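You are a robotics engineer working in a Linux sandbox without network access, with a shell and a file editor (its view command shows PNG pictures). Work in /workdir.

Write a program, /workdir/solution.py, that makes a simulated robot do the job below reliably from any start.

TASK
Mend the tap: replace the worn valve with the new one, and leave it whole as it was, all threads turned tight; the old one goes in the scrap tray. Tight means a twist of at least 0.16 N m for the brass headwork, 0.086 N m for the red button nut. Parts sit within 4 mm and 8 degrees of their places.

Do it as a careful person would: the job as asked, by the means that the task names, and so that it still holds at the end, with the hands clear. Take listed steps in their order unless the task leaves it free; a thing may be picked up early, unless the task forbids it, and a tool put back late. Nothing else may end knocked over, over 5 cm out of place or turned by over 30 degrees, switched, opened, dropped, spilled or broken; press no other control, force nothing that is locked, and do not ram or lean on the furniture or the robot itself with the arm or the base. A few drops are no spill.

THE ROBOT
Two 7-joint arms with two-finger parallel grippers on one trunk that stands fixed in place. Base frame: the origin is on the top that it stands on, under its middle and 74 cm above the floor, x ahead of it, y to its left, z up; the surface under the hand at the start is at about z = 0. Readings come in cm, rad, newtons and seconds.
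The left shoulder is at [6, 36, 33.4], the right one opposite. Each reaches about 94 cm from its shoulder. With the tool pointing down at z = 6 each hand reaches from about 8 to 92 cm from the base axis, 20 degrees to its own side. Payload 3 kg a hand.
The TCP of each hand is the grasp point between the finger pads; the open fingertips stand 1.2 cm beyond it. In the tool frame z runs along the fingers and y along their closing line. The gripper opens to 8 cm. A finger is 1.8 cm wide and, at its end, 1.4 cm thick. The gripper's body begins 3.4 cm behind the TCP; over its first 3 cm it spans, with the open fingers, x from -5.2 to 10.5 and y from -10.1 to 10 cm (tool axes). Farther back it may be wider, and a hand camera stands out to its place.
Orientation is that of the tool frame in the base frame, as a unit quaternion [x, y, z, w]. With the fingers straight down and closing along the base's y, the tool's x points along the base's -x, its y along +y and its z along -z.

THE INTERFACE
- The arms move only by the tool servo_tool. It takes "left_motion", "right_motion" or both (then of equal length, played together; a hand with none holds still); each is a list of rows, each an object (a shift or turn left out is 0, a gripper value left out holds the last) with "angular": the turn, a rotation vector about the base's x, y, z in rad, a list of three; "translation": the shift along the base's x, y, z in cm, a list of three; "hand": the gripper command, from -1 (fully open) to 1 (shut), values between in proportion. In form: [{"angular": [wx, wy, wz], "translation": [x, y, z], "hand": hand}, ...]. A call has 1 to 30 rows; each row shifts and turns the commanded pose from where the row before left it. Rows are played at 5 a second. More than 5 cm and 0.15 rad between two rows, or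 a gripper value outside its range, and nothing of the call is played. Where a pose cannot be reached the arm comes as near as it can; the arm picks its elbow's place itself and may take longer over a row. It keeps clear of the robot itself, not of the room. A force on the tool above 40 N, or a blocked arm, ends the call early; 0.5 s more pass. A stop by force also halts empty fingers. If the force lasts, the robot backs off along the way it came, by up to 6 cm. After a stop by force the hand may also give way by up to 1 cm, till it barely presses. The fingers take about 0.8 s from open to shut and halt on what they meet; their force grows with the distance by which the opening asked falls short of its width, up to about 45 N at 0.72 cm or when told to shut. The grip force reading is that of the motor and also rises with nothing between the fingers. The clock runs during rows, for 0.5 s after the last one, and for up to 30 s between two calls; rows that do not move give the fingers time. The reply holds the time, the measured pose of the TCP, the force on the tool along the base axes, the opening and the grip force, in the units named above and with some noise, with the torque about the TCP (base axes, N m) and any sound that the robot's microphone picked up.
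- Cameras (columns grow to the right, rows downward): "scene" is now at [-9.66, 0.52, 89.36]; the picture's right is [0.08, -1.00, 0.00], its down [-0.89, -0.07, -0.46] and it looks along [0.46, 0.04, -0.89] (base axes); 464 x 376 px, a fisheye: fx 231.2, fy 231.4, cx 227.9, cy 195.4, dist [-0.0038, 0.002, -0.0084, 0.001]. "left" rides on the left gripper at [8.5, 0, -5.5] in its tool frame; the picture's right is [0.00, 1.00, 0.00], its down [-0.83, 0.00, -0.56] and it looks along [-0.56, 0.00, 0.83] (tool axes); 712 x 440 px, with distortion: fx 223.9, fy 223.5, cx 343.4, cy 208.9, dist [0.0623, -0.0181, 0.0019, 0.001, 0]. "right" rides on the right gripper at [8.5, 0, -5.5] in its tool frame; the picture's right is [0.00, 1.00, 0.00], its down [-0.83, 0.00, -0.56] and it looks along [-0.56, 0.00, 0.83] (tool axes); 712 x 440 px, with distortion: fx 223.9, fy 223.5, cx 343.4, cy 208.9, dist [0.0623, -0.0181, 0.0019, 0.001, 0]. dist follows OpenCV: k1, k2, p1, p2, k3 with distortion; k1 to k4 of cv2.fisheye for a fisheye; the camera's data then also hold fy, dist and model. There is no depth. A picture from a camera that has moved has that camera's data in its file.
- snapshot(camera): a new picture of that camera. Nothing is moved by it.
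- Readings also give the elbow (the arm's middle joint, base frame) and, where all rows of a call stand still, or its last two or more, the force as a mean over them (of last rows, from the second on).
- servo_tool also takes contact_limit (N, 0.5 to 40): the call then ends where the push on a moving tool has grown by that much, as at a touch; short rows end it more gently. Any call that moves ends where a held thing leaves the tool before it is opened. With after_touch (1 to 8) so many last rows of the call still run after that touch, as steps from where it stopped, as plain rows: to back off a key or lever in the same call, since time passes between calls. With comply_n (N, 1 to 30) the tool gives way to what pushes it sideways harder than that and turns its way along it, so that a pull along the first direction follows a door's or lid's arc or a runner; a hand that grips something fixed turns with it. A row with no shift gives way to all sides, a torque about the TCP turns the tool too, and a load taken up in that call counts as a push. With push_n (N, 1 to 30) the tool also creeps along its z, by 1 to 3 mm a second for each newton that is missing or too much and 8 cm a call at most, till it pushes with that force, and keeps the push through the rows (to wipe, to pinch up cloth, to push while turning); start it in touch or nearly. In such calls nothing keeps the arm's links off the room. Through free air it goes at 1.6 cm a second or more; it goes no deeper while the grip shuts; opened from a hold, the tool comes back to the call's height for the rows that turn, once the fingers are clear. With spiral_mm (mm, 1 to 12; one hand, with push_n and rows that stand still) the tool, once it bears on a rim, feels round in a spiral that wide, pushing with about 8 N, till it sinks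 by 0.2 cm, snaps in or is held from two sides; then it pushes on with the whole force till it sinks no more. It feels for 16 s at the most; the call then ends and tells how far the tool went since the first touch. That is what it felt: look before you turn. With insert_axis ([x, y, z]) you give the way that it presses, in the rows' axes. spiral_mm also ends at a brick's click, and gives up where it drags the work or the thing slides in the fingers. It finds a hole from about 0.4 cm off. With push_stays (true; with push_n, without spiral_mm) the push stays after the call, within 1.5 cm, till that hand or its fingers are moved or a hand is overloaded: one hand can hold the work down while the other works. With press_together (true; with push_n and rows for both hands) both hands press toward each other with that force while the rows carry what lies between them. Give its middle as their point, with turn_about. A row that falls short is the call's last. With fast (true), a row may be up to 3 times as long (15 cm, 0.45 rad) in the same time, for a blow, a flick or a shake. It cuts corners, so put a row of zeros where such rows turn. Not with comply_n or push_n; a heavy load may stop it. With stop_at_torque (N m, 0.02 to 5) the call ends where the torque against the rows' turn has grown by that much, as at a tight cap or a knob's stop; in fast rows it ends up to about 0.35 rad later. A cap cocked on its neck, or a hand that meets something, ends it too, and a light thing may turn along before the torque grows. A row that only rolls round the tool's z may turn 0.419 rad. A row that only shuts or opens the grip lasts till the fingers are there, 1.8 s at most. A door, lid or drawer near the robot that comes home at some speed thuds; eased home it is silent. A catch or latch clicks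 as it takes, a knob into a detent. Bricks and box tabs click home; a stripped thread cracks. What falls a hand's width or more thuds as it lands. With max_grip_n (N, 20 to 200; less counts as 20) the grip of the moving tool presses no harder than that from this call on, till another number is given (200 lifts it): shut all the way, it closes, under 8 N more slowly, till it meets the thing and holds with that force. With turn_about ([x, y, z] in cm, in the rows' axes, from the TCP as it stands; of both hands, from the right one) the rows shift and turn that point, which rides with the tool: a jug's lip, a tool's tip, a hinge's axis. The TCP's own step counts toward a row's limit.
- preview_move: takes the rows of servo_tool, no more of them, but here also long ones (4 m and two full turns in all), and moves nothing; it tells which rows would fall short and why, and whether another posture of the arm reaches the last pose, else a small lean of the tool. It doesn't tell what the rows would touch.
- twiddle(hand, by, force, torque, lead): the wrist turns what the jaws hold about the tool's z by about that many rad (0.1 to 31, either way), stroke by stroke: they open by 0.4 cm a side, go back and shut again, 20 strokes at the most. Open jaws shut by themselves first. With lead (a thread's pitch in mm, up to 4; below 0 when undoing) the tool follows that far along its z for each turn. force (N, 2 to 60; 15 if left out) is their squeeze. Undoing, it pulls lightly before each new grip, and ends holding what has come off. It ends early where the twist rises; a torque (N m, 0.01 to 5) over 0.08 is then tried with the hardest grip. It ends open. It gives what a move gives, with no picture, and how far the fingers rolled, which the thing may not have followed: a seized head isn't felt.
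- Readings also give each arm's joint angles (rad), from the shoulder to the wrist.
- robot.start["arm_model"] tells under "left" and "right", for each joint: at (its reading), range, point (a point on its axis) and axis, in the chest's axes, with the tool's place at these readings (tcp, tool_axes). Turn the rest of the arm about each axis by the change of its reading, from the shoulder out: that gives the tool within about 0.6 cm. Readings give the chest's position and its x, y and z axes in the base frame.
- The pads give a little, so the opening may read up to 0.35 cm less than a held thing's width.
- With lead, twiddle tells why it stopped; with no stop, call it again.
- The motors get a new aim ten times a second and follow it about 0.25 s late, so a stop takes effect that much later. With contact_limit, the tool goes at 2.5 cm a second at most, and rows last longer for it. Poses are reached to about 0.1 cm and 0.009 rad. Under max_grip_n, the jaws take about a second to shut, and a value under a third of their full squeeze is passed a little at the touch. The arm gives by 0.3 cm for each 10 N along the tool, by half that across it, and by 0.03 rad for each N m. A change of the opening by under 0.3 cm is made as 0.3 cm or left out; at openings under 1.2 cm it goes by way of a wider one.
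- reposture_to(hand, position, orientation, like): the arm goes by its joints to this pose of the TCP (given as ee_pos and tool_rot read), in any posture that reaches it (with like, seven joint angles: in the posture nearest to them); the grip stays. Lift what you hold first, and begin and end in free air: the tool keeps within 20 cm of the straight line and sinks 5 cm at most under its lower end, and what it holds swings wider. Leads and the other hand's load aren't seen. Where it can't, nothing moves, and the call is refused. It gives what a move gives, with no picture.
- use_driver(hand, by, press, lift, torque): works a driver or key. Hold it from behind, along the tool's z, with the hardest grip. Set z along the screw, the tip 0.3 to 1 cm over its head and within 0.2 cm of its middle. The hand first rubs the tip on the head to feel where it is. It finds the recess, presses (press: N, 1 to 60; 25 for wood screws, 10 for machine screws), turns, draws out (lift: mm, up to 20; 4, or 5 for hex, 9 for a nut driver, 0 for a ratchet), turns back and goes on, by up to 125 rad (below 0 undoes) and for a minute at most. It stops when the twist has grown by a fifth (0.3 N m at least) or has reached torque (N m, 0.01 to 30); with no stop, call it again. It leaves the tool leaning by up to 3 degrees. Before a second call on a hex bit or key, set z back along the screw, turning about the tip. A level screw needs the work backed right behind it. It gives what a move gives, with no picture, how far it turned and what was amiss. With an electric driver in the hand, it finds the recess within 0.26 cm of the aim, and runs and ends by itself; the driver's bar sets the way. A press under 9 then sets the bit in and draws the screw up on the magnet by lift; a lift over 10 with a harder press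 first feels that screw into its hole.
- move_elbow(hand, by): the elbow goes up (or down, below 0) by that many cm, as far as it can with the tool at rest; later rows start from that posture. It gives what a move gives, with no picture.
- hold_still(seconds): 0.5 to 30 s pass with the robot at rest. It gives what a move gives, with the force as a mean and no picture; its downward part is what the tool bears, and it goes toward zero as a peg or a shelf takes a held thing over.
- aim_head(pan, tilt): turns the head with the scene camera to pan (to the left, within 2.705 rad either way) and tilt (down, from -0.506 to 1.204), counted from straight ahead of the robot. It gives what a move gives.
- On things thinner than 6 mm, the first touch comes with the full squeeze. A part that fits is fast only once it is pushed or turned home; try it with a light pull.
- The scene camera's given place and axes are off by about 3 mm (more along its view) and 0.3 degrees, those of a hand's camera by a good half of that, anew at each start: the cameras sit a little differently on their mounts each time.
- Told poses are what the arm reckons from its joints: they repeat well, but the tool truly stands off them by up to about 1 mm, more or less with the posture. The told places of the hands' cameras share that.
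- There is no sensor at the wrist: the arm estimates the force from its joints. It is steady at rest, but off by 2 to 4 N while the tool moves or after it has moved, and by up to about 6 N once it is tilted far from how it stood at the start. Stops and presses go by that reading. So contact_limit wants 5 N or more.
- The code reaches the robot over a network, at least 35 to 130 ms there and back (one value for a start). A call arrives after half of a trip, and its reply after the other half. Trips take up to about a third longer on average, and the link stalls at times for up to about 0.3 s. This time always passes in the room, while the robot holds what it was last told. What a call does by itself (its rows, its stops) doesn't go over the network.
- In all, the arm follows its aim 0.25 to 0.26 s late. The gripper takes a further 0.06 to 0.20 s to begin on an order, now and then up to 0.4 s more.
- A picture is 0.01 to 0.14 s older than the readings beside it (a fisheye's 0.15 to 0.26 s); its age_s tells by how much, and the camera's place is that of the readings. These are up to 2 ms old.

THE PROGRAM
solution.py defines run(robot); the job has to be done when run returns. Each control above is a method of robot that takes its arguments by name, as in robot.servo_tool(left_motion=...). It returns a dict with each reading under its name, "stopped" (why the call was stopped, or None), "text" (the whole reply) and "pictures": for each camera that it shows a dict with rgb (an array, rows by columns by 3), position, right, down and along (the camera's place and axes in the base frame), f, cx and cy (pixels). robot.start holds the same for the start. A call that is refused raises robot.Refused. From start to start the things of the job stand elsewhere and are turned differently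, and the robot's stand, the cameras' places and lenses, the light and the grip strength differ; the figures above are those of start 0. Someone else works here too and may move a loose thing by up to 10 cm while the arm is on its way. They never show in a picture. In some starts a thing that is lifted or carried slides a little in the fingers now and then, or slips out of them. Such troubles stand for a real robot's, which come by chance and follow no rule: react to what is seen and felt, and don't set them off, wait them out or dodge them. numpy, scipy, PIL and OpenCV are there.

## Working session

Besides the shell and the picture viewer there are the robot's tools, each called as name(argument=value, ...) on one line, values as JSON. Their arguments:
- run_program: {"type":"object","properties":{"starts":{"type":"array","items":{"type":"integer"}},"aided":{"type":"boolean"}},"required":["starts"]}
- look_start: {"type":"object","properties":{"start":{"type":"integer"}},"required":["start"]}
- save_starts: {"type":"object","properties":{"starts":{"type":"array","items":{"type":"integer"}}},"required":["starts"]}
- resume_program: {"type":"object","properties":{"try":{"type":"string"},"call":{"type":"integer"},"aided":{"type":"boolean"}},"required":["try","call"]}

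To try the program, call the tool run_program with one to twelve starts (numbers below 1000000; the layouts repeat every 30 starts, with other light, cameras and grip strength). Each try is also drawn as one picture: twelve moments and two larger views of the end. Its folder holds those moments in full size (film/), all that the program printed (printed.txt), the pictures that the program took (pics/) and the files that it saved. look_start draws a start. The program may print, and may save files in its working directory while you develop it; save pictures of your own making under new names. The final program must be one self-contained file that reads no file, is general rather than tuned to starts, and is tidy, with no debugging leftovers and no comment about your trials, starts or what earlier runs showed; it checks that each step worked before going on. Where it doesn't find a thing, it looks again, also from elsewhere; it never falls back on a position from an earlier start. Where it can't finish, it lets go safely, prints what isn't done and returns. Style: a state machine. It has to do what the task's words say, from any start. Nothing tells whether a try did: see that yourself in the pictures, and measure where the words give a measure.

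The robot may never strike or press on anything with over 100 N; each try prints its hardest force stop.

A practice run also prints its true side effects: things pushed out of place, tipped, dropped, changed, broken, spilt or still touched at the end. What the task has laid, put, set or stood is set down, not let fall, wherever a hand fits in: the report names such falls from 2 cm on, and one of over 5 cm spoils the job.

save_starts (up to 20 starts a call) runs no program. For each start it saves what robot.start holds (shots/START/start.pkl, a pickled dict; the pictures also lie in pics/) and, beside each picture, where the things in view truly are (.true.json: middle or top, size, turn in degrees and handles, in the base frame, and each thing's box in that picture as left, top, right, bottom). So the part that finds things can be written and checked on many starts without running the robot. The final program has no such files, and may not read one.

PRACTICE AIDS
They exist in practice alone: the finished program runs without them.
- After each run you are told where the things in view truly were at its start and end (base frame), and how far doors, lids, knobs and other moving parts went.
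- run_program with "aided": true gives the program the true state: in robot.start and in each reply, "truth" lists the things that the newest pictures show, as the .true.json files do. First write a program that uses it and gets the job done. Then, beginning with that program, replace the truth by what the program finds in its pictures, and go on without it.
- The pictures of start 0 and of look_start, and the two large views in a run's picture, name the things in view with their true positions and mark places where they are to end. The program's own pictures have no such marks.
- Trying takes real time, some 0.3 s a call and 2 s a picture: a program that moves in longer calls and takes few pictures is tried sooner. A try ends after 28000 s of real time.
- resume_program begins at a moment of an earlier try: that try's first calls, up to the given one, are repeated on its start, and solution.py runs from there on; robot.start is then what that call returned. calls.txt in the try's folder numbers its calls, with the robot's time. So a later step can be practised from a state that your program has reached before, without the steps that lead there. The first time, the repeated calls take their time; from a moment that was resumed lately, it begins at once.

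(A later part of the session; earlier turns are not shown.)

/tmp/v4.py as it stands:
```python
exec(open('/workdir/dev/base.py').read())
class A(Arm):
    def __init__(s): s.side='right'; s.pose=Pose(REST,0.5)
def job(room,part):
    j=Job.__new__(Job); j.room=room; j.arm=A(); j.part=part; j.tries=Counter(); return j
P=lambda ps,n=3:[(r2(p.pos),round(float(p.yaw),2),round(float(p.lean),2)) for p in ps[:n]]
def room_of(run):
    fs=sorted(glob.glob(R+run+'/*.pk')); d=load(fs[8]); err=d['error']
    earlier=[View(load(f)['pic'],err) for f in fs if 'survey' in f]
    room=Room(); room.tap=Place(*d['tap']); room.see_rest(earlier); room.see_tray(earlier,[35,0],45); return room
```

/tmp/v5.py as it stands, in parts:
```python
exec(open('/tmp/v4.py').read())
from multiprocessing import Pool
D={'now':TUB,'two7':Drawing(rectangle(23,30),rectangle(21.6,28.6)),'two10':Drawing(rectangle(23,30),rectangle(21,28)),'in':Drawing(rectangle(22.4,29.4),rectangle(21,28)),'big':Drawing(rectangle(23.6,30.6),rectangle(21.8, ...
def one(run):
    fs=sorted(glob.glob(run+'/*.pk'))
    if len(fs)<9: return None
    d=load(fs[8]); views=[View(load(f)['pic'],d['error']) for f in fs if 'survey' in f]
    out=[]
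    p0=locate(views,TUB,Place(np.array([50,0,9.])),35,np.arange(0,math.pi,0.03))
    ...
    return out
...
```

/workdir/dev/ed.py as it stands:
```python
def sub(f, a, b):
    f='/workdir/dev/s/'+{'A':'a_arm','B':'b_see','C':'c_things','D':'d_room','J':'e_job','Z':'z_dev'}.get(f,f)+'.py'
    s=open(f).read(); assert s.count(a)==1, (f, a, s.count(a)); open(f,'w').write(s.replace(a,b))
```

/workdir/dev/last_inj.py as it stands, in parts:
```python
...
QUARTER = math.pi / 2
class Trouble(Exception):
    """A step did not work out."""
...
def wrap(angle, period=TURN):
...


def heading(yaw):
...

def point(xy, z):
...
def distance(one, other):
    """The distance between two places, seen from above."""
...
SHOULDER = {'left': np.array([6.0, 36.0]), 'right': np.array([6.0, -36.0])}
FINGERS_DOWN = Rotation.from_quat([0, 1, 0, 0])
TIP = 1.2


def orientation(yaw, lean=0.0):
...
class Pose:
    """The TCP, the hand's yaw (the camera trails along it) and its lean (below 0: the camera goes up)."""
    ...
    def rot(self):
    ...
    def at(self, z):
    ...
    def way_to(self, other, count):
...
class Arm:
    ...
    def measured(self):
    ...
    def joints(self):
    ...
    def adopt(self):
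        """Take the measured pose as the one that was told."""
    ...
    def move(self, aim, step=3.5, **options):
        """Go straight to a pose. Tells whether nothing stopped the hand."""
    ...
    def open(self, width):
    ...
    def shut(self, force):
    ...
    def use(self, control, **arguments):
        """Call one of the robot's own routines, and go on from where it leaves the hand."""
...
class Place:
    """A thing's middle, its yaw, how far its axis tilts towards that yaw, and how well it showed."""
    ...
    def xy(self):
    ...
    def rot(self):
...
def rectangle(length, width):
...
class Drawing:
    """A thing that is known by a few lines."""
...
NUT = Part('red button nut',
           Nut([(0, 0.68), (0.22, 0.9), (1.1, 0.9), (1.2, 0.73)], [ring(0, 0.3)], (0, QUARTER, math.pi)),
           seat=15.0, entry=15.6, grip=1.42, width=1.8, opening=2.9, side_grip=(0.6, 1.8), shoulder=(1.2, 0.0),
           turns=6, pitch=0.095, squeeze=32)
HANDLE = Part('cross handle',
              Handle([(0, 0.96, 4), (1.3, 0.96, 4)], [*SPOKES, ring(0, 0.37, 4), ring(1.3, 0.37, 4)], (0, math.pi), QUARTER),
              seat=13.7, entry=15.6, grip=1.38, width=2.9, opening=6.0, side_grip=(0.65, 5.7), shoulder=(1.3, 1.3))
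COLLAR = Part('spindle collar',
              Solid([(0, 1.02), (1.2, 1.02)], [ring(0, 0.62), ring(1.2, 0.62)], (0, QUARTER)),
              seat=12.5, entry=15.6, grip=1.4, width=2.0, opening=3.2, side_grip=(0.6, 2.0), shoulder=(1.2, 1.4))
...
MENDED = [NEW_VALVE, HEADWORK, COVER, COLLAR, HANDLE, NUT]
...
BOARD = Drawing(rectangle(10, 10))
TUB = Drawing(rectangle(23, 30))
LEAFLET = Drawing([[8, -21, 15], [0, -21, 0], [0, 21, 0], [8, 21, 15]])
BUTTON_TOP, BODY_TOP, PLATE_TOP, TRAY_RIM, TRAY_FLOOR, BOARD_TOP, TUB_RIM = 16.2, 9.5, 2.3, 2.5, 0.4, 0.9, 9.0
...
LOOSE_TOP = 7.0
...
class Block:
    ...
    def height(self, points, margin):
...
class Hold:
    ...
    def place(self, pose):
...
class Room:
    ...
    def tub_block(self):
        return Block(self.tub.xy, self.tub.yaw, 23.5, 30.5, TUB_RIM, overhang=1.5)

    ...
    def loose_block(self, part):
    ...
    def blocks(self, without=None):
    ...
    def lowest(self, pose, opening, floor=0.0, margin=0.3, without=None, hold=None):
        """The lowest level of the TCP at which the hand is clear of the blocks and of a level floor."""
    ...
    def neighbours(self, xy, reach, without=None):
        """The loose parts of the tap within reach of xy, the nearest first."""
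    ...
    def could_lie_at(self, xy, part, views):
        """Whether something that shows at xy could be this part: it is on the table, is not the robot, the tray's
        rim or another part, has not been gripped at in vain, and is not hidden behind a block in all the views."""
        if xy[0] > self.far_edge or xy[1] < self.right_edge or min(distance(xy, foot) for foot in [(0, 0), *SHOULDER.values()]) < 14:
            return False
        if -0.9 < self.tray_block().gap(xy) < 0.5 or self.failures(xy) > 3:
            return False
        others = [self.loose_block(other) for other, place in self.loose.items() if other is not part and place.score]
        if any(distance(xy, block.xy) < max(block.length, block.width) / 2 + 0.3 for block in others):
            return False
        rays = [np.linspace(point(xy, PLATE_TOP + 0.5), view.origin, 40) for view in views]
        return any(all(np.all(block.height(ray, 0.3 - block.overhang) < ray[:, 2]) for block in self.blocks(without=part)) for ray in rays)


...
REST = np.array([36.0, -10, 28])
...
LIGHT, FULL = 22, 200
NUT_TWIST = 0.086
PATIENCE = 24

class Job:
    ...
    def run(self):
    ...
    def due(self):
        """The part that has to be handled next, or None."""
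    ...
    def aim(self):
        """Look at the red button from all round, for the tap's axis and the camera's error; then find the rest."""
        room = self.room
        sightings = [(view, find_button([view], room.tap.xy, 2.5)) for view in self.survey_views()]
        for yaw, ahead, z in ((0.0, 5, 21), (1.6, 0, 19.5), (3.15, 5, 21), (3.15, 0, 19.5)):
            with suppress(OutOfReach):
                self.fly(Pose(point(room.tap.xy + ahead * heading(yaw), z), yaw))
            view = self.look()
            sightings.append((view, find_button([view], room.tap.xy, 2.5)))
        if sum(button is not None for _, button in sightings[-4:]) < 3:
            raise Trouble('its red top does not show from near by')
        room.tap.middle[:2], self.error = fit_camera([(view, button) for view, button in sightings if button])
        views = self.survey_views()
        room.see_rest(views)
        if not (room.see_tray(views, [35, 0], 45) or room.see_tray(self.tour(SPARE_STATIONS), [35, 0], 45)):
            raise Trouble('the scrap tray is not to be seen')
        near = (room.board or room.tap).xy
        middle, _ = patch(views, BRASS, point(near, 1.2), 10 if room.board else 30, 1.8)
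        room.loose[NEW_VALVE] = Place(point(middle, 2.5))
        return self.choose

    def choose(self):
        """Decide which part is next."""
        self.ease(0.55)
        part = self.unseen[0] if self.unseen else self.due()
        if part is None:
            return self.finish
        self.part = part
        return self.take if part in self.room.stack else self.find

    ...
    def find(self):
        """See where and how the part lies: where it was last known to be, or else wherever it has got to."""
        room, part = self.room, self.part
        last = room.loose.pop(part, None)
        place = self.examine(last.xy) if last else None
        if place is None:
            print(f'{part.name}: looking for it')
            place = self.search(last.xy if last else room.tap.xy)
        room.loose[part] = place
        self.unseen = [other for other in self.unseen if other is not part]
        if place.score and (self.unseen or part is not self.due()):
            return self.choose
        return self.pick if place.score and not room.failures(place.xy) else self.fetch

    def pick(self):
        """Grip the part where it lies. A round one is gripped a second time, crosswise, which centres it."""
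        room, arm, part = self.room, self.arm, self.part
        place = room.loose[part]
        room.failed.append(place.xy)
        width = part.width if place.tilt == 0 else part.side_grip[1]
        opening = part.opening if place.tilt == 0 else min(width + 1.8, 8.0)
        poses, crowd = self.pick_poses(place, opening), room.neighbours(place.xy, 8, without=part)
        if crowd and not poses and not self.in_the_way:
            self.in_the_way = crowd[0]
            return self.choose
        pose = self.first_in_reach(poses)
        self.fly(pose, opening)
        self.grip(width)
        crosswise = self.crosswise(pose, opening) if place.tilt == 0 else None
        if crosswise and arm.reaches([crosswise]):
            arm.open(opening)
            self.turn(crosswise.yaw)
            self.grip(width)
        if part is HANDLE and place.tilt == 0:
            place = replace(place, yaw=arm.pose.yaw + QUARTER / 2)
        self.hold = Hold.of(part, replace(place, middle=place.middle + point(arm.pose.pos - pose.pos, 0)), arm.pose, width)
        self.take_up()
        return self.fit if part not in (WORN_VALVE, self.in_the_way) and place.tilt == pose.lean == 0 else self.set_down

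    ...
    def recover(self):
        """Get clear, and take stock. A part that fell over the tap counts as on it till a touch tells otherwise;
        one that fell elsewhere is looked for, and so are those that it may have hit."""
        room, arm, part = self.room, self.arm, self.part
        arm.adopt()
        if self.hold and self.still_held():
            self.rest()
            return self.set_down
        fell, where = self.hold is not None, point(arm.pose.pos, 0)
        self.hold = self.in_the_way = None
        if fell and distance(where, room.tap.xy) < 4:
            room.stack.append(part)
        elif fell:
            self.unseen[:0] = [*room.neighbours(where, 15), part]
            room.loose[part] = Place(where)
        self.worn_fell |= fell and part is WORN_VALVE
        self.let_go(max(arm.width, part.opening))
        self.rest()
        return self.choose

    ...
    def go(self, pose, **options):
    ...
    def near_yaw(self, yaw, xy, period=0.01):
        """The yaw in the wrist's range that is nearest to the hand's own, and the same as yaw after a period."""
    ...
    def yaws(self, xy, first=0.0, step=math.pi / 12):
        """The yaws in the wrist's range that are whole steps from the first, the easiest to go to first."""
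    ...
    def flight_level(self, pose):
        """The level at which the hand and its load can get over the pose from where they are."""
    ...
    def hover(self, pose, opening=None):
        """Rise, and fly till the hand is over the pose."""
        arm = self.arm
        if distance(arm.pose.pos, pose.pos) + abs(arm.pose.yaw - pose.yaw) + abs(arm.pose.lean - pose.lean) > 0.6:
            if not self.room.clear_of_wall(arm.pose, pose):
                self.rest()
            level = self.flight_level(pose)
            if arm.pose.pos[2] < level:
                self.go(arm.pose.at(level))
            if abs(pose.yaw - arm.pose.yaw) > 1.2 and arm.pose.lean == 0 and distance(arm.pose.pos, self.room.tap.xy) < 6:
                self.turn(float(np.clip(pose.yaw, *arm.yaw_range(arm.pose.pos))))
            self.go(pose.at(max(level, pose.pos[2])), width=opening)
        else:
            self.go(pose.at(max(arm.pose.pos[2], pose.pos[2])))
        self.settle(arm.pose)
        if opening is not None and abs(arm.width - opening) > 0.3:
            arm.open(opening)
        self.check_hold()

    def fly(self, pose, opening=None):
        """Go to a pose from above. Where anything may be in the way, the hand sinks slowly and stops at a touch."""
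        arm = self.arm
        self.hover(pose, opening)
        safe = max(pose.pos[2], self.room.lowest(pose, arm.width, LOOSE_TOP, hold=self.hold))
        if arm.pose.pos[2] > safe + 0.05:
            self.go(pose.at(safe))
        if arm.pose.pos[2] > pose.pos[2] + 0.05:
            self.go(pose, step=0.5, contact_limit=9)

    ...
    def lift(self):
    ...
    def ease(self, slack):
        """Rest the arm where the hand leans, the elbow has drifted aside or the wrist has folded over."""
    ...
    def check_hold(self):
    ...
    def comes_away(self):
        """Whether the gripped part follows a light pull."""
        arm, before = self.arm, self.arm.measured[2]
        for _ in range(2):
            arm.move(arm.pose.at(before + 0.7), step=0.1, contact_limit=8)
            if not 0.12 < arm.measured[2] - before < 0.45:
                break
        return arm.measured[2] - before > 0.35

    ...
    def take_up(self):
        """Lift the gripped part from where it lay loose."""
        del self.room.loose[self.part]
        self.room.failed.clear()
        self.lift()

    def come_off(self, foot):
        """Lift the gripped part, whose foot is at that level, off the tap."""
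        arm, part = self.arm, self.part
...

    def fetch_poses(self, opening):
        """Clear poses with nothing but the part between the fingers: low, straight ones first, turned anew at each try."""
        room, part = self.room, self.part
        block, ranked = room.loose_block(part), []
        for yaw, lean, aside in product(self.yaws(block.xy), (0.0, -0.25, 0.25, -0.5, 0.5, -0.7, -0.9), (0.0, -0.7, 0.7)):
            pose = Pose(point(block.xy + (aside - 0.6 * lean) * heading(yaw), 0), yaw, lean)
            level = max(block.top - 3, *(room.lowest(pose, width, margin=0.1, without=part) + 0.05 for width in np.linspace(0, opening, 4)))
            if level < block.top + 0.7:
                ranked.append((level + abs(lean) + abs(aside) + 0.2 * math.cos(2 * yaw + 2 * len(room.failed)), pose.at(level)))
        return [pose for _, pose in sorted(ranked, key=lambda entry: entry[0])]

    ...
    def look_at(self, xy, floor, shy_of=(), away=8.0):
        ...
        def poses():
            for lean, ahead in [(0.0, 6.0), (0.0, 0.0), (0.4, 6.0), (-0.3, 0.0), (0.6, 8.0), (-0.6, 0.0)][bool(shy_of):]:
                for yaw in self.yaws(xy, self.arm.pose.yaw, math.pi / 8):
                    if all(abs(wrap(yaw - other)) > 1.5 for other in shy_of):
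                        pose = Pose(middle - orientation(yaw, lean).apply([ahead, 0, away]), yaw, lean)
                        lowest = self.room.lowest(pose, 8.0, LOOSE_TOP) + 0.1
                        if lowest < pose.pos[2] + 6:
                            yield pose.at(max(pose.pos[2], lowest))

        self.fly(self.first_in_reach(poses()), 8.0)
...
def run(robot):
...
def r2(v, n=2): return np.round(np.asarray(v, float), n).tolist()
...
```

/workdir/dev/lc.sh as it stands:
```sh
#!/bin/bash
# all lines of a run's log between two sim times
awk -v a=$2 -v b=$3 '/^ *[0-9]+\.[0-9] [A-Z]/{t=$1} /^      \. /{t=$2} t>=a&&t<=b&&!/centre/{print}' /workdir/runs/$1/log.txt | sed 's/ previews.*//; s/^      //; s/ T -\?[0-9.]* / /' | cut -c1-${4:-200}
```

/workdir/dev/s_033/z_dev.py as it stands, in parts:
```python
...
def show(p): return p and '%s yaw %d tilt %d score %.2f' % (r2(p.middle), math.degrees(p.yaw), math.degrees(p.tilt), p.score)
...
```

```bash
cd /workdir; dev/lc.sh 036_start70 604 680 175 | cut -c1-175 | head -60
```

```text
.  604.0 servo 4   [60.41, -26.96, 4.96] F [-0.8, 2.1, -1.8] w 1.72 q [-0.0, 0.5, 0.2, 2.2, -0.2, 0.4, -1.3] 
 604.0 FIT brass headwork
   first_in_reach [33.86, 6.07, 12.98] yaw 2.95 lean 0.00
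.  606.2 servo 4   [60.45, -26.98, 15.87] F [-0.4, -0.1, -1.0] w 1.7 q [-0.1, 0.3, 0.2, 2.2, -0.1, 0.7, -1.3] 
.  609.6 servo 13   [33.74, 6.1, 15.9] F [-1.4, 2.6, 0.5] w 0.73 q [0.3, 0.2, 0.7, 2.4, -0.2, 0.6, -1.8] stopped in row 13 (right hand): the held thing left the tool; the comm
   TROUBLE in fit : stopped in row 13 (right hand): the held thing left the tool; the commanded pose is now the measured one
 609.6 RECOVER brass headwork
.  610.3 servo 1   [33.74, 6.1, 15.9] F [-1.5, 3.2, -0.3] w 0.69 q [0.3, 0.2, 0.7, 2.4, -0.2, 0.6, -1.8] 
.  611.5 servo 1 [0.125]  [33.74, 6.09, 15.9] F [-1.5, 3.1, -0.6] w 3.51 q [0.3, 0.2, 0.7, 2.4, -0.2, 0.6, -1.8] 
.  612.2 servo 1   [33.72, 6.07, 17.22] F [-1.8, 2.0, -1.3] w 3.51 q [0.3, 0.2, 0.7, 2.4, -0.2, 0.6, -1.8] 
.  613.0 servo 1   [33.72, 6.08, 17.62] F [-0.1, 0.3, 0.5] w 3.51 q [0.3, 0.1, 0.7, 2.4, -0.2, 0.7, -1.8] 
.  614.8 servo 6   [35.96, -10.06, 28.03] F [-0.3, 1.0, -2.1] w 3.51 q [0.2, -0.4, 0.5, 2.6, 0.2, 0.9, -2.4] 
.  616.4 repos 0  {'hand': 'right', 'position': [36.0, -10.0, 28.0], 'orientation': [-0.9950865372731867, 0.09900900634618383, 0.0, 0.0], 'like': [0.714090698612158, -0.2, 0.0
 616.4 TAKE brass headwork
.  622.6 servo 28 [0.44999999999999996]  [33.78, 6.1, 18.55] F [-1.4, 1.8, -2.0] w 2.14 q [0.6, 0.1, 0.4, 2.4, -0.1, 0.7, 1.8] 
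.  626.5 servo 15  {'contact_limit': 7} [33.81, 6.07, 12.92] F [-0.2, 1.2, 0.3] w 2.14 q [0.6, 0.2, 0.4, 2.4, -0.2, 0.5, 1.9] stopped in row 15 (right hand): the force on the 
   feel foot-seat 0.54
.  627.3 servo 1   [33.78, 6.07, 13.13] F [-1.3, 0.7, -0.2] w 2.14 q [0.6, 0.2, 0.4, 2.4, -0.2, 0.6, 1.9] 
.  628.2 servo 1 [0.125]  [33.78, 6.06, 13.12] F [-1.3, 0.7, -0.2] w 3.55 q [0.6, 0.2, 0.4, 2.4, -0.2, 0.6, 1.9] 
.  629.0 servo 1  {'contact_limit': 9} [33.82, 6.05, 13.01] F [-1.3, 1.0, 0.0] w 3.55 q [0.6, 0.2, 0.4, 2.4, -0.2, 0.6, 1.9] 
 629.0 UNSCREW brass headwork
.  629.8 servo 1   [33.81, 6.08, 13.23] F [-1.1, 2.4, -1.4] w 3.55 q [0.6, 0.2, 0.4, 2.4, -0.2, 0.6, 1.9] 
.  630.9 servo 1 [0.44999999999999996]  [33.81, 6.07, 13.21] F [-0.8, 2.4, -1.4] w 2.16 q [0.6, 0.2, 0.4, 2.4, -0.2, 0.6, 1.9] 
.  632.4 servo 5  {'contact_limit': 6} [33.83, 6.04, 12.92] F [-1.7, 1.3, 0.6] w 2.16 q [0.6, 0.2, 0.4, 2.4, -0.2, 0.5, 1.9] stopped in row 4 (right hand): the force on the to
.  633.3 servo 1 [1.0] {'max_grip_n': 200} [33.85, 6.07, 12.93] F [-1.3, 2.3, 0.1] w 1.76 q [0.6, 0.2, 0.4, 2.4, -0.2, 0.5, 1.9] 
.  635.1 servo 6   [33.77, 6.07, 12.98] F [-0.3, 1.1, 4.2] w 1.74 q [0.5, 0.2, 0.5, 2.4, -0.2, 0.5, 1.3] 
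.  637.8 servo 11   [33.85, 6.08, 13.23] F [-1.3, 0.3, 4.1] w 1.68 q [-0.2, 0.6, 1.2, 2.3, -0.8, 0.8, -2.7] 
.  639.7 servo 10  {'contact_limit': 8} [33.85, 6.08, 13.23] F [-1.8, 2.2, -0.8] w 1.68 q [-0.2, 0.6, 1.2, 2.3, -0.8, 0.8, -2.7] stopped in row 6 (right hand): the force on th
.  640.6 servo 1 [0.125]  [33.76, 6.12, 13.21] F [-1.0, 1.7, -1.1] w 3.49 q [-0.2, 0.6, 1.2, 2.3, -0.8, 0.8, -2.7] 
.  643.8 servo 13   [33.82, 6.08, 13.26] F [-0.7, 1.9, -0.4] w 3.49 q [0.6, 0.2, 0.4, 2.4, -0.2, 0.5, 1.9] 
.  644.6 servo 1   [33.8, 6.07, 13.4] F [-0.8, 2.2, 0.2] w 3.49 q [0.6, 0.2, 0.4, 2.4, -0.2, 0.6, 1.9] 
.  645.5 servo 1 [0.44999999999999996]  [33.8, 6.07, 13.4] F [-0.9, 2.4, 0.4] w 2.18 q [0.6, 0.2, 0.4, 2.4, -0.2, 0.6, 1.9] 
.  647.1 servo 5  {'contact_limit': 6} [33.82, 6.06, 12.9] F [-1.5, 0.4, 4.8] w 2.21 q [0.6, 0.2, 0.4, 2.4, -0.2, 0.5, 1.9] 
.  648.0 servo 1 [1.0] {'max_grip_n': 200} [33.83, 6.07, 12.9] F [-1.4, 0.9, 5.1] w 1.76 q [0.6, 0.2, 0.4, 2.4, -0.2, 0.5, 1.9] 
.  651.2 servo 13   [33.88, 6.11, 12.98] F [2.1, 1.1, 5.7] w 1.72 q [-0.2, 0.6, 1.2, 2.3, -0.9, 0.8, -2.7] 
.  652.8 servo 10  {'contact_limit': 8} [33.88, 6.11, 12.99] F [0.0, 1.4, -1.4] w 1.7 q [-0.2, 0.6, 1.2, 2.3, -0.9, 0.8, -2.7] stopped in row 5 (right hand): the force on the 
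.  653.8 servo 1 [0.125]  [33.78, 6.12, 12.99] F [-0.4, 1.6, -1.2] w 3.51 q [-0.2, 0.6, 1.2, 2.3, -0.9, 0.8, -2.7] 
.  656.9 servo 13   [33.85, 6.02, 13.05] F [1.3, 2.3, -0.1] w 3.51 q [0.6, 0.2, 0.4, 2.4, -0.2, 0.5, 1.9] 
.  657.6 servo 1   [33.83, 6.04, 13.16] F [2.3, 1.6, -1.1] w 3.51 q [0.6, 0.2, 0.4, 2.4, -0.2, 0.5, 1.9] 
.  659.0 servo 1 [0.44999999999999996]  [33.83, 6.03, 13.16] F [2.3, 1.4, -1.2] w 2.21 q [0.6, 0.2, 0.4, 2.4, -0.2, 0.5, 1.9] 
.  660.5 servo 5  {'contact_limit': 6} [33.84, 6.05, 12.92] F [0.1, 0.1, 1.2] w 2.21 q [0.6, 0.2, 0.4, 2.4, -0.2, 0.5, 1.9] stopped in row 4 (right hand): the force on the too
.  661.4 servo 1 [1.0] {'max_grip_n': 200} [33.8, 6.09, 12.95] F [2.6, 0.4, 1.1] w 1.76 q [0.6, 0.2, 0.4, 2.4, -0.2, 0.5, 1.9] 
.  664.6 servo 13   [33.85, 6.04, 13.15] F [-2.0, -2.0, 9.1] w 1.68 q [-0.2, 0.6, 1.2, 2.3, -0.8, 0.7, -2.7] 
.  666.3 servo 10  {'contact_limit': 8} [33.85, 6.04, 13.15] F [-1.4, 1.5, 0.2] w 1.68 q [-0.2, 0.6, 1.2, 2.3, -0.8, 0.7, -2.7] stopped in row 6 (right hand): the force on the
.  667.3 servo 1 [0.125]  [33.75, 6.1, 13.17] F [-2.0, 2.4, 0.0] w 3.49 q [-0.2, 0.6, 1.2, 2.3, -0.8, 0.7, -2.7] 
.  670.5 servo 13   [33.81, 6.09, 13.19] F [-0.9, 2.1, 0.3] w 3.49 q [0.6, 0.2, 0.3, 2.4, -0.1, 0.5, 1.9] 
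.  671.2 servo 1   [33.83, 6.06, 13.41] F [-0.3, 2.7, -0.2] w 3.49 q [0.6, 0.2, 0.3, 2.4, -0.1, 0.6, 1.8] 
.  672.2 servo 1 [0.44999999999999996]  [33.83, 6.06, 13.4] F [-0.2, 2.7, -0.3] w 2.18 q [0.6, 0.2, 0.3, 2.4, -0.1, 0.6, 1.8] 
.  673.8 servo 5  {'contact_limit': 6} [33.84, 6.06, 12.91] F [-0.6, 2.0, 0.2] w 2.18 q [0.6, 0.2, 0.3, 2.4, -0.2, 0.5, 1.9] stopped in row 5 (right hand): the force on the to
.  675.0 servo 1 [1.0] {'max_grip_n': 200} [33.84, 6.06, 12.91] F [-0.4, 2.3, -0.1] w 1.76 q [0.6, 0.2, 0.3, 2.4, -0.2, 0.5, 1.9] 
.  678.1 servo 13   [33.88, 6.08, 13.18] F [1.2, 0.1, 5.8] w 1.68 q [-0.2, 0.5, 1.1, 2.3, -0.8, 0.7, -2.7] 
.  679.9 servo 10  {'contact_limit': 8} [33.88, 6.08, 13.18] F [1.7, 0.8, -1.0] w 1.68 q [-0.2, 0.5, 1.1, 2.3, -0.8, 0.7, -2.7] stopped in row 6 (right hand): the force on the
```

```bash
cd /workdir; grep -n " 629.0 s\| 640.6 s" runs/036_start70/calls.txt; dev/lc.sh 036_start70 810 828 150 | cut -c1-150; dev/lc.sh 036_start70 200 400 150 | grep -A32 "UNSCREW brass" | tail -5 | cut -c1-150
```

```text
402:402 629.0 s servo_tool
410:410 640.6 s servo_tool
.  810.0 servo 13   [33.9, 6.16, 13.17] F [1.3, 2.5, 4.9] w 1.68 q [-0.2, 0.5, 1.1, 2.3, -0.8, 0.7, -2.7] 
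.  811.9 servo 10  {'contact_limit': 8} [33.92, 6.15, 13.17] F [0.2, 2.1, -1.2] w 1.68 q [-0.2, 0.5, 1.1, 2.3, -0.8, 0.7, -2.7] stopped in row 6 (righ
.  813.1 servo 1 [0.125]  [33.9, 6.04, 13.18] F [0.6, 0.9, -1.5] w 3.49 q [-0.2, 0.5, 1.1, 2.3, -0.8, 0.7, -2.7] 
.  816.3 servo 13   [33.88, 6.05, 13.17] F [0.4, 2.6, -0.5] w 3.49 q [0.7, 0.2, 0.3, 2.4, -0.1, 0.5, 1.9] 
.  817.1 servo 1   [33.89, 6.07, 13.37] F [-0.1, 1.8, -0.9] w 3.49 q [0.6, 0.2, 0.3, 2.4, -0.1, 0.6, 1.9] 
.  818.1 servo 1 [0.44999999999999996]  [33.89, 6.06, 13.37] F [-0.1, 1.7, -1.1] w 2.18 q [0.6, 0.2, 0.3, 2.4, -0.1, 0.6, 1.9] 
.  819.6 servo 5  {'contact_limit': 6} [33.93, 6.14, 12.91] F [-0.3, 1.5, 4.4] w 2.18 q [0.7, 0.2, 0.3, 2.4, -0.1, 0.5, 1.9] 
.  820.6 servo 1 [1.0] {'max_grip_n': 200} [33.84, 6.12, 12.91] F [0.3, 0.0, 5.2] w 1.76 q [0.7, 0.2, 0.3, 2.4, -0.1, 0.5, 1.9] 
.  823.9 servo 13   [33.88, 6.11, 12.9] F [-0.4, -2.4, 4.4] w 1.76 q [-0.2, 0.6, 1.1, 2.3, -0.8, 0.7, -2.7] 
.  826.4 servo 10  {'contact_limit': 8} [33.87, 6.12, 13.59] F [-0.6, 0.2, -1.9] w 1.76 q [-0.2, 0.6, 1.2, 2.3, -0.8, 0.7, -2.7] 
.  827.6 servo 3   [33.88, 6.08, 15.08] F [1.8, 0.8, -1.3] w 1.76 q [-0.3, 0.5, 1.2, 2.3, -0.8, 0.8, -2.7] 
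 827.6 SET_DOWN brass headwork
   first_in_reach [58.75, -27.88, 3.41] yaw 2.14 lean 0.00
.  298.6 servo 8  {'contact_limit': 8} [33.89, 5.98, 13.57] F [-0.5, 1.8, -1.6] w 1.7 q [-0.3, 0.7, 1.3, 2.3, -0.9, 0.8, -2.6] 
.  299.7 servo 3   [33.89, 5.97, 15.15] F [-1.9, 1.4, -2.9] w 1.7 q [-0.3, 0.7, 1.3, 2.3, -0.9, 0.8, -2.6] 
 299.7 SET_DOWN brass headwork
   first_in_reach [61.75, -23.88, 3.49] yaw 2.67 lean 0.00
.  300.6 servo 1   [33.9, 5.98, 15.96] F [0.1, 1.7, -2.5] w 1.7 q [-0.4, 0.6, 1.3, 2.3, -0.9, 0.9, -2.7] 
```

```bash
cd /workdir; sed -i "s/^D=.*/D={'a':Drawing(rectangle(24,31),rectangle(22,29)),'b':Drawing(rectangle(24,31)),'c':Drawing(rectangle(24,31),rectangle(22.2,29.2)),'d':Drawing(rectangle(23.8,30.8),rectangle(22,29))}/; s/^print(r2(o.*//" /tmp/v5.py; python3 /tmp/v5.py
```

```text
a mean [-0.2, -0.16, 0.53] sd [0.1, 0.12, 0.09] max [0.33, 0.26, 0.66]
b mean [-0.17, -0.11, 0.56] sd [0.12, 0.12, 0.1] max [0.32, 0.26, 0.7]
c mean [-0.15, -0.14, 0.53] sd [0.08, 0.1, 0.09] max [0.25, 0.26, 0.65]
d mean [-0.23, -0.15, 0.53] sd [0.07, 0.1, 0.09] max [0.36, 0.35, 0.65]
```

```bash
cd /workdir; python3 - <<'E'
exec(open('/workdir/dev/ed.py').read())
sub('C','TUB = Drawing(rectangle(23, 30))','TUB = Drawing(rectangle(24, 31))')
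sub('D','23.5, 30.5, TUB_RIM, overhang=1.5','24, 31, TUB_RIM, overhang=1.7')
sub('D','''        rays = [np.linspace(point(xy, PLATE_TOP + 0.5), view.origin, 40) for view in views]
        return any(all(np.all(block.height(ray, 0.3 - block.overhang) < ray[:, 2]) for block in self.blocks(without=part)) for ray in rays)
''','''        return any(self.in_sight(xy, view.origin, part) for view in views)

    def in_sight(self, xy, eye, part):
        """Whether no block hides the part at xy from the eye."""
        ray = np.linspace(point(xy, PLATE_TOP + 0.5), eye, 40)
        return all(np.all(block.height(ray, 0.3 - block.overhang * (ray[:, 2] < 5)) < ray[:, 2]) for block in self.blocks(without=part))
''')
sub('J','''                        lowest = self.room.lowest(pose, 8.0, LOOSE_TOP) + 0.1
                        if lowest < pose.pos[2] + 6:
                            yield pose.at(max(pose.pos[2], lowest))
''','''                        clear = pose.at(max(pose.pos[2], self.room.lowest(pose, 8.0, LOOSE_TOP) + 0.1))
                        in_sight = floor > BODY_TOP / 2 or self.room.in_sight(xy, clear.pos + pose.rot.apply(CAMERA), self.part)
                        if in_sight and clear.pos[2] < pose.pos[2] + 6:
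                            yield clear
''')
sub('A','TIP = 1.2\n','TIP = 1.2\nCAMERA = np.array([8.5, 0, -5.5])\n')
sub('J','''        arm, before = self.arm, self.arm.measured[2]
        for _ in range(2):''','''        arm, before = self.arm, self.arm.measured[2]
        arm.move(arm.pose.at(before))
        for _ in range(2):''')
sub('J','Place(point(middle, 2.5))','Place(point(middle, 2.5), score=1.0)')
sub('J','''        if place.score and (self.unseen or part is not self.due()):''','''        if self.unseen or place.score and part is not self.due():''')
sub('J','''        """Decide which part is next."""
        self.ease(0.55)
        part = self.unseen[0] if self.unseen else self.due()''','''        """Decide which part is next. Large parts are looked for first, as a small one can be mistaken for a piece of them."""
        self.ease(0.55)
        part = max(self.unseen, key=lambda part: part.shape.span) if self.unseen else self.due()''')
sub('J','self.unseen[:0] = [*room.neighbours(where, 15), part]','self.unseen += [*room.neighbours(where, 15), part]')
sub('J','PATIENCE = 24','PATIENCE = 30')
# fetch
sub('J','''        self.fly(pose, opening)
        arm.shut(LIGHT)
        if arm.width < 0.3:
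            raise Trouble('it is not between the fingers')
''','''        self.fly(pose, opening)
        arm.move(self.round_loose(pose.yaw, pose.lean).at(pose.pos[2]), step=0.3, contact_limit=7)
        arm.adopt()
        arm.shut(LIGHT)
        self.go(pose, step=0.5)
        if arm.width < 0.3:
            raise Trouble('it is not between the fingers')
''')
sub('J','''        """Clear poses with nothing but the part between the fingers: low, straight ones first, turned anew at each try."""
        room, part = self.room, self.part
        block, ranked = room.loose_block(part), []
        for yaw, lean, aside in product(self.yaws(block.xy), (0.0, -0.25, 0.25, -0.5, 0.5, -0.7, -0.9), (0.0, -0.7, 0.7)):
            pose = Pose(point(block.xy + (aside - 0.6 * lean) * heading(yaw), 0), yaw, lean)
''','''        """Clear poses from which the fingers can slide round the part, with nothing else between them:
        low, straight and near ones first, turned anew at each try."""
        room, part = self.room, self.part
        block, ranked = room.loose_block(part), []
        for yaw, lean, back in product(self.yaws(block.xy), (0.0, -0.25, 0.25, -0.5, 0.5, -0.7, -0.9), (0.0, 0.8, 2.2)):
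            pose = self.round_loose(yaw, lean, back)
''')
sub('J','level + abs(lean) + abs(aside) + 0.2','level + abs(lean) + back + 0.2')
sub('J','''    def fetch_poses(self, opening):''','''    def round_loose(self, yaw, lean, back=0.0):
        """The pose, but for its level, with the fingertips either side of the loose part, or so far back from there."""
        return Pose(point(self.room.loose[self.part].xy - (0.6 * lean + math.copysign(back, lean)) * heading(yaw), 0), yaw, lean)

    def fetch_poses(self, opening):''')
# rest
sub('J','''        arm = self.arm
        back = replace(arm.pose, pos=np.array([min(arm.pose.pos[0], REST[0]), *REST[1:]]) if arm.pose.lean else REST)
        for pose in (arm.pose.at(max(arm.pose.pos[2], self.flight_level(back))), back):
            with suppress(OutOfReach):
                self.go(replace(arm.pose, pos=pose.pos))
        yaw, bearing = self.near_yaw(arm.pose.yaw, REST), arm.bearing(REST)
        arm.use(self.robot.reposture_to, position=REST.tolist(), orientation=orientation(yaw).as_quat().tolist(),
                like=[bearing, -0.2, 0.0, 2.5, 0.0, 0.8, bearing - yaw])
        self.check_hold()
''','''        arm = self.arm
        back = np.array([min(arm.pose.pos[0], REST[0]), *REST[1:]]) if arm.pose.lean else REST
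        with suppress(OutOfReach):
            self.step_out()
            self.go(arm.pose.at(max(arm.pose.pos[2], self.flight_level(replace(arm.pose, pos=back)))))
        if arm.joints[1] > 0.2 and 0.4 < abs(arm.joints[2]) < QUARTER:
            arm.use(self.robot.move_elbow, by=30)
        with suppress(OutOfReach):
            self.go(replace(arm.pose, pos=back))
        yaw, bearing = self.near_yaw(arm.pose.yaw, REST), arm.bearing(REST)
        for _ in range(8):
            with suppress(self.robot.Refused):
                arm.use(self.robot.reposture_to, position=REST.tolist(), orientation=orientation(yaw).as_quat().tolist(),
                        like=[bearing, -0.2, 0.0, 2.5, 0.0, 0.8, bearing - yaw])
                break
        self.check_hold()

    def step_out(self):
        """Beside the left shoulder the hand has no room to rise: move it out from there."""
        start = self.arm.pose
        if distance(start.pos, SHOULDER['left']) < 23:
            way = start.way_to(replace(start, pos=start.pos + [4, 0, 0]), 4)
            level = max(start.pos[2], *(self.room.lowest(pose, self.arm.width, hold=self.hold) for pose in way))
            self.go(start.at(level))
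            self.go(way[-1].at(level))
''')
sub('J','''        self.room.failed.clear()
        self.lift()
''','''        self.room.failed.clear()
        self.lift()
        with suppress(OutOfReach):
            self.step_out()
''')
E
dev/mk2.sh z_dev.py x3.py; python3 - <<'E'
exec(open('/tmp/v4.py').read())
room=room_of('036_start73'); room.stack=MENDED[:3]
room.loose={NUT:Place(np.array([29.1,4.4,.6])),HANDLE:Place(np.array([34.5,-1.1,.65])),COLLAR:Place(np.array([46.3,4.28,.6]))}
print(show(room.tub), room.far_edge)
j=job(room,COLLAR); t=time.time()
ps=j.fetch_poses(4.2); print(len(ps),P(ps,12), time.time()-t)
for x in (46.8,47.3,47.6):
    room.loose[COLLAR].middle[0]=x; ps=j.fetch_poses(4.2); print(x,len(ps),P(ps,3), [room.in_sight(np.array([x,4.3]),np.array(e,float),COLLAR) for e in ([16,0,43],[31,-20,41],[25,15,41],[43,3,18],[32,6,14])])
E
```

```text
1614 /workdir/solution.py
[59.79, 12.8, 9.0] yaw 0 tilt 0 score 0.43 71.29187843207748
12 [([45.88, 4.28, 1.63], 3.14, -0.7), ([45.76, 4.28, 1.64], 3.14, -0.9), ([45.12, 3.96, 1.63], 3.4, -0.7), ([45.08, 4.28, 1.63], 3.14, -0.7), ([45.01, 4.63, 1.64], 2.88, -0.9), ([43.89, 4.93, 1.61], -0.26, 0.5), ([43.8, 4.28, 1.61], 3.14, -0.5), ([44.03, 2.97, 1.63], 3.67, -0.7), ([43.77, 4.96, 1.63], 2.88, -0.7), ([43.77, 3.6, 1.63], 3.4, -0.7), ([43.68, 4.28, 1.63], 3.14, -0.7), ([43.65, 4.99, 1.64], 2.88, -0.9)] 2.741199016571045
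46.8 5 [([45.58, 4.28, 1.63], 3.14, -0.7), ([44.27, 4.96, 1.63], 2.88, -0.7), ([44.27, 3.6, 1.63], 3.4, -0.7)] [True, True, True, True, True]
47.3 6 [([46.08, 4.28, 1.63], 3.14, -0.7), ([45.96, 4.28, 1.64], 3.14, -0.9), ([44.77, 4.96, 1.63], 2.88, -0.7)] [True, True, True, True, True]
47.6 3 [([45.07, 3.6, 1.63], 3.4, -0.7), ([44.98, 4.28, 1.63], 3.14, -0.7), ([44.95, 4.99, 1.64], 2.88, -0.9)] [True, True, True, True, True]
```

```bash
cd /workdir; python3 - <<'E'
exec(open('/workdir/dev/ed.py').read())
sub('C','TUB = Drawing(rectangle(24, 31))','TUB = Drawing(rectangle(24, 31), rectangle(22.2, 29.2))')
E
cat > /tmp/v6.py <<'E'
exec(open('/tmp/v4.py').read())
from multiprocessing import Pool
def one(run):
    if len(glob.glob(run+'/*.pk'))<9: return None
    p=room_of(run.split('/')[-1]).tub
    return [wrap(p.xy[0]-54,5),wrap(p.xy[1]-13,5),p.score] if p else [9,9,0]
with Pool(2) as p: o=np.array([x for x in p.map(one,sorted(glob.glob(R+'03[12346]_*'))) if x])
print(len(o),'mean',r2(o.mean(0)),'min',r2(o.min(0)),'max',r2(o.max(0))); print(r2(np.sort(o[:,0])))
E
python3 /tmp/v6.py
```

```text
38 mean [-0.16, -0.14, 0.54] min [-0.35, -0.26, 0.39] max [0.02, 0.05, 0.68]
[-0.35, -0.28, -0.26, -0.26, -0.25, -0.25, -0.25, -0.25, -0.21, -0.21, -0.21, -0.21, -0.2, -0.2, -0.2, -0.2, -0.19, -0.17, -0.15, -0.13, -0.12, -0.11, -0.11, -0.11, -0.11, -0.11, -0.1, -0.1, -0.1, -0.1, -0.1, -0.09, -0.06, -0.05, -0.05, -0.04, -0.0, 0.02]
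```

```bash
cd /workdir; dev/mk2.sh z_dev.py x3.py; cp -r dev/s dev/s_040
```

```text
1614 /workdir/solution.py
```

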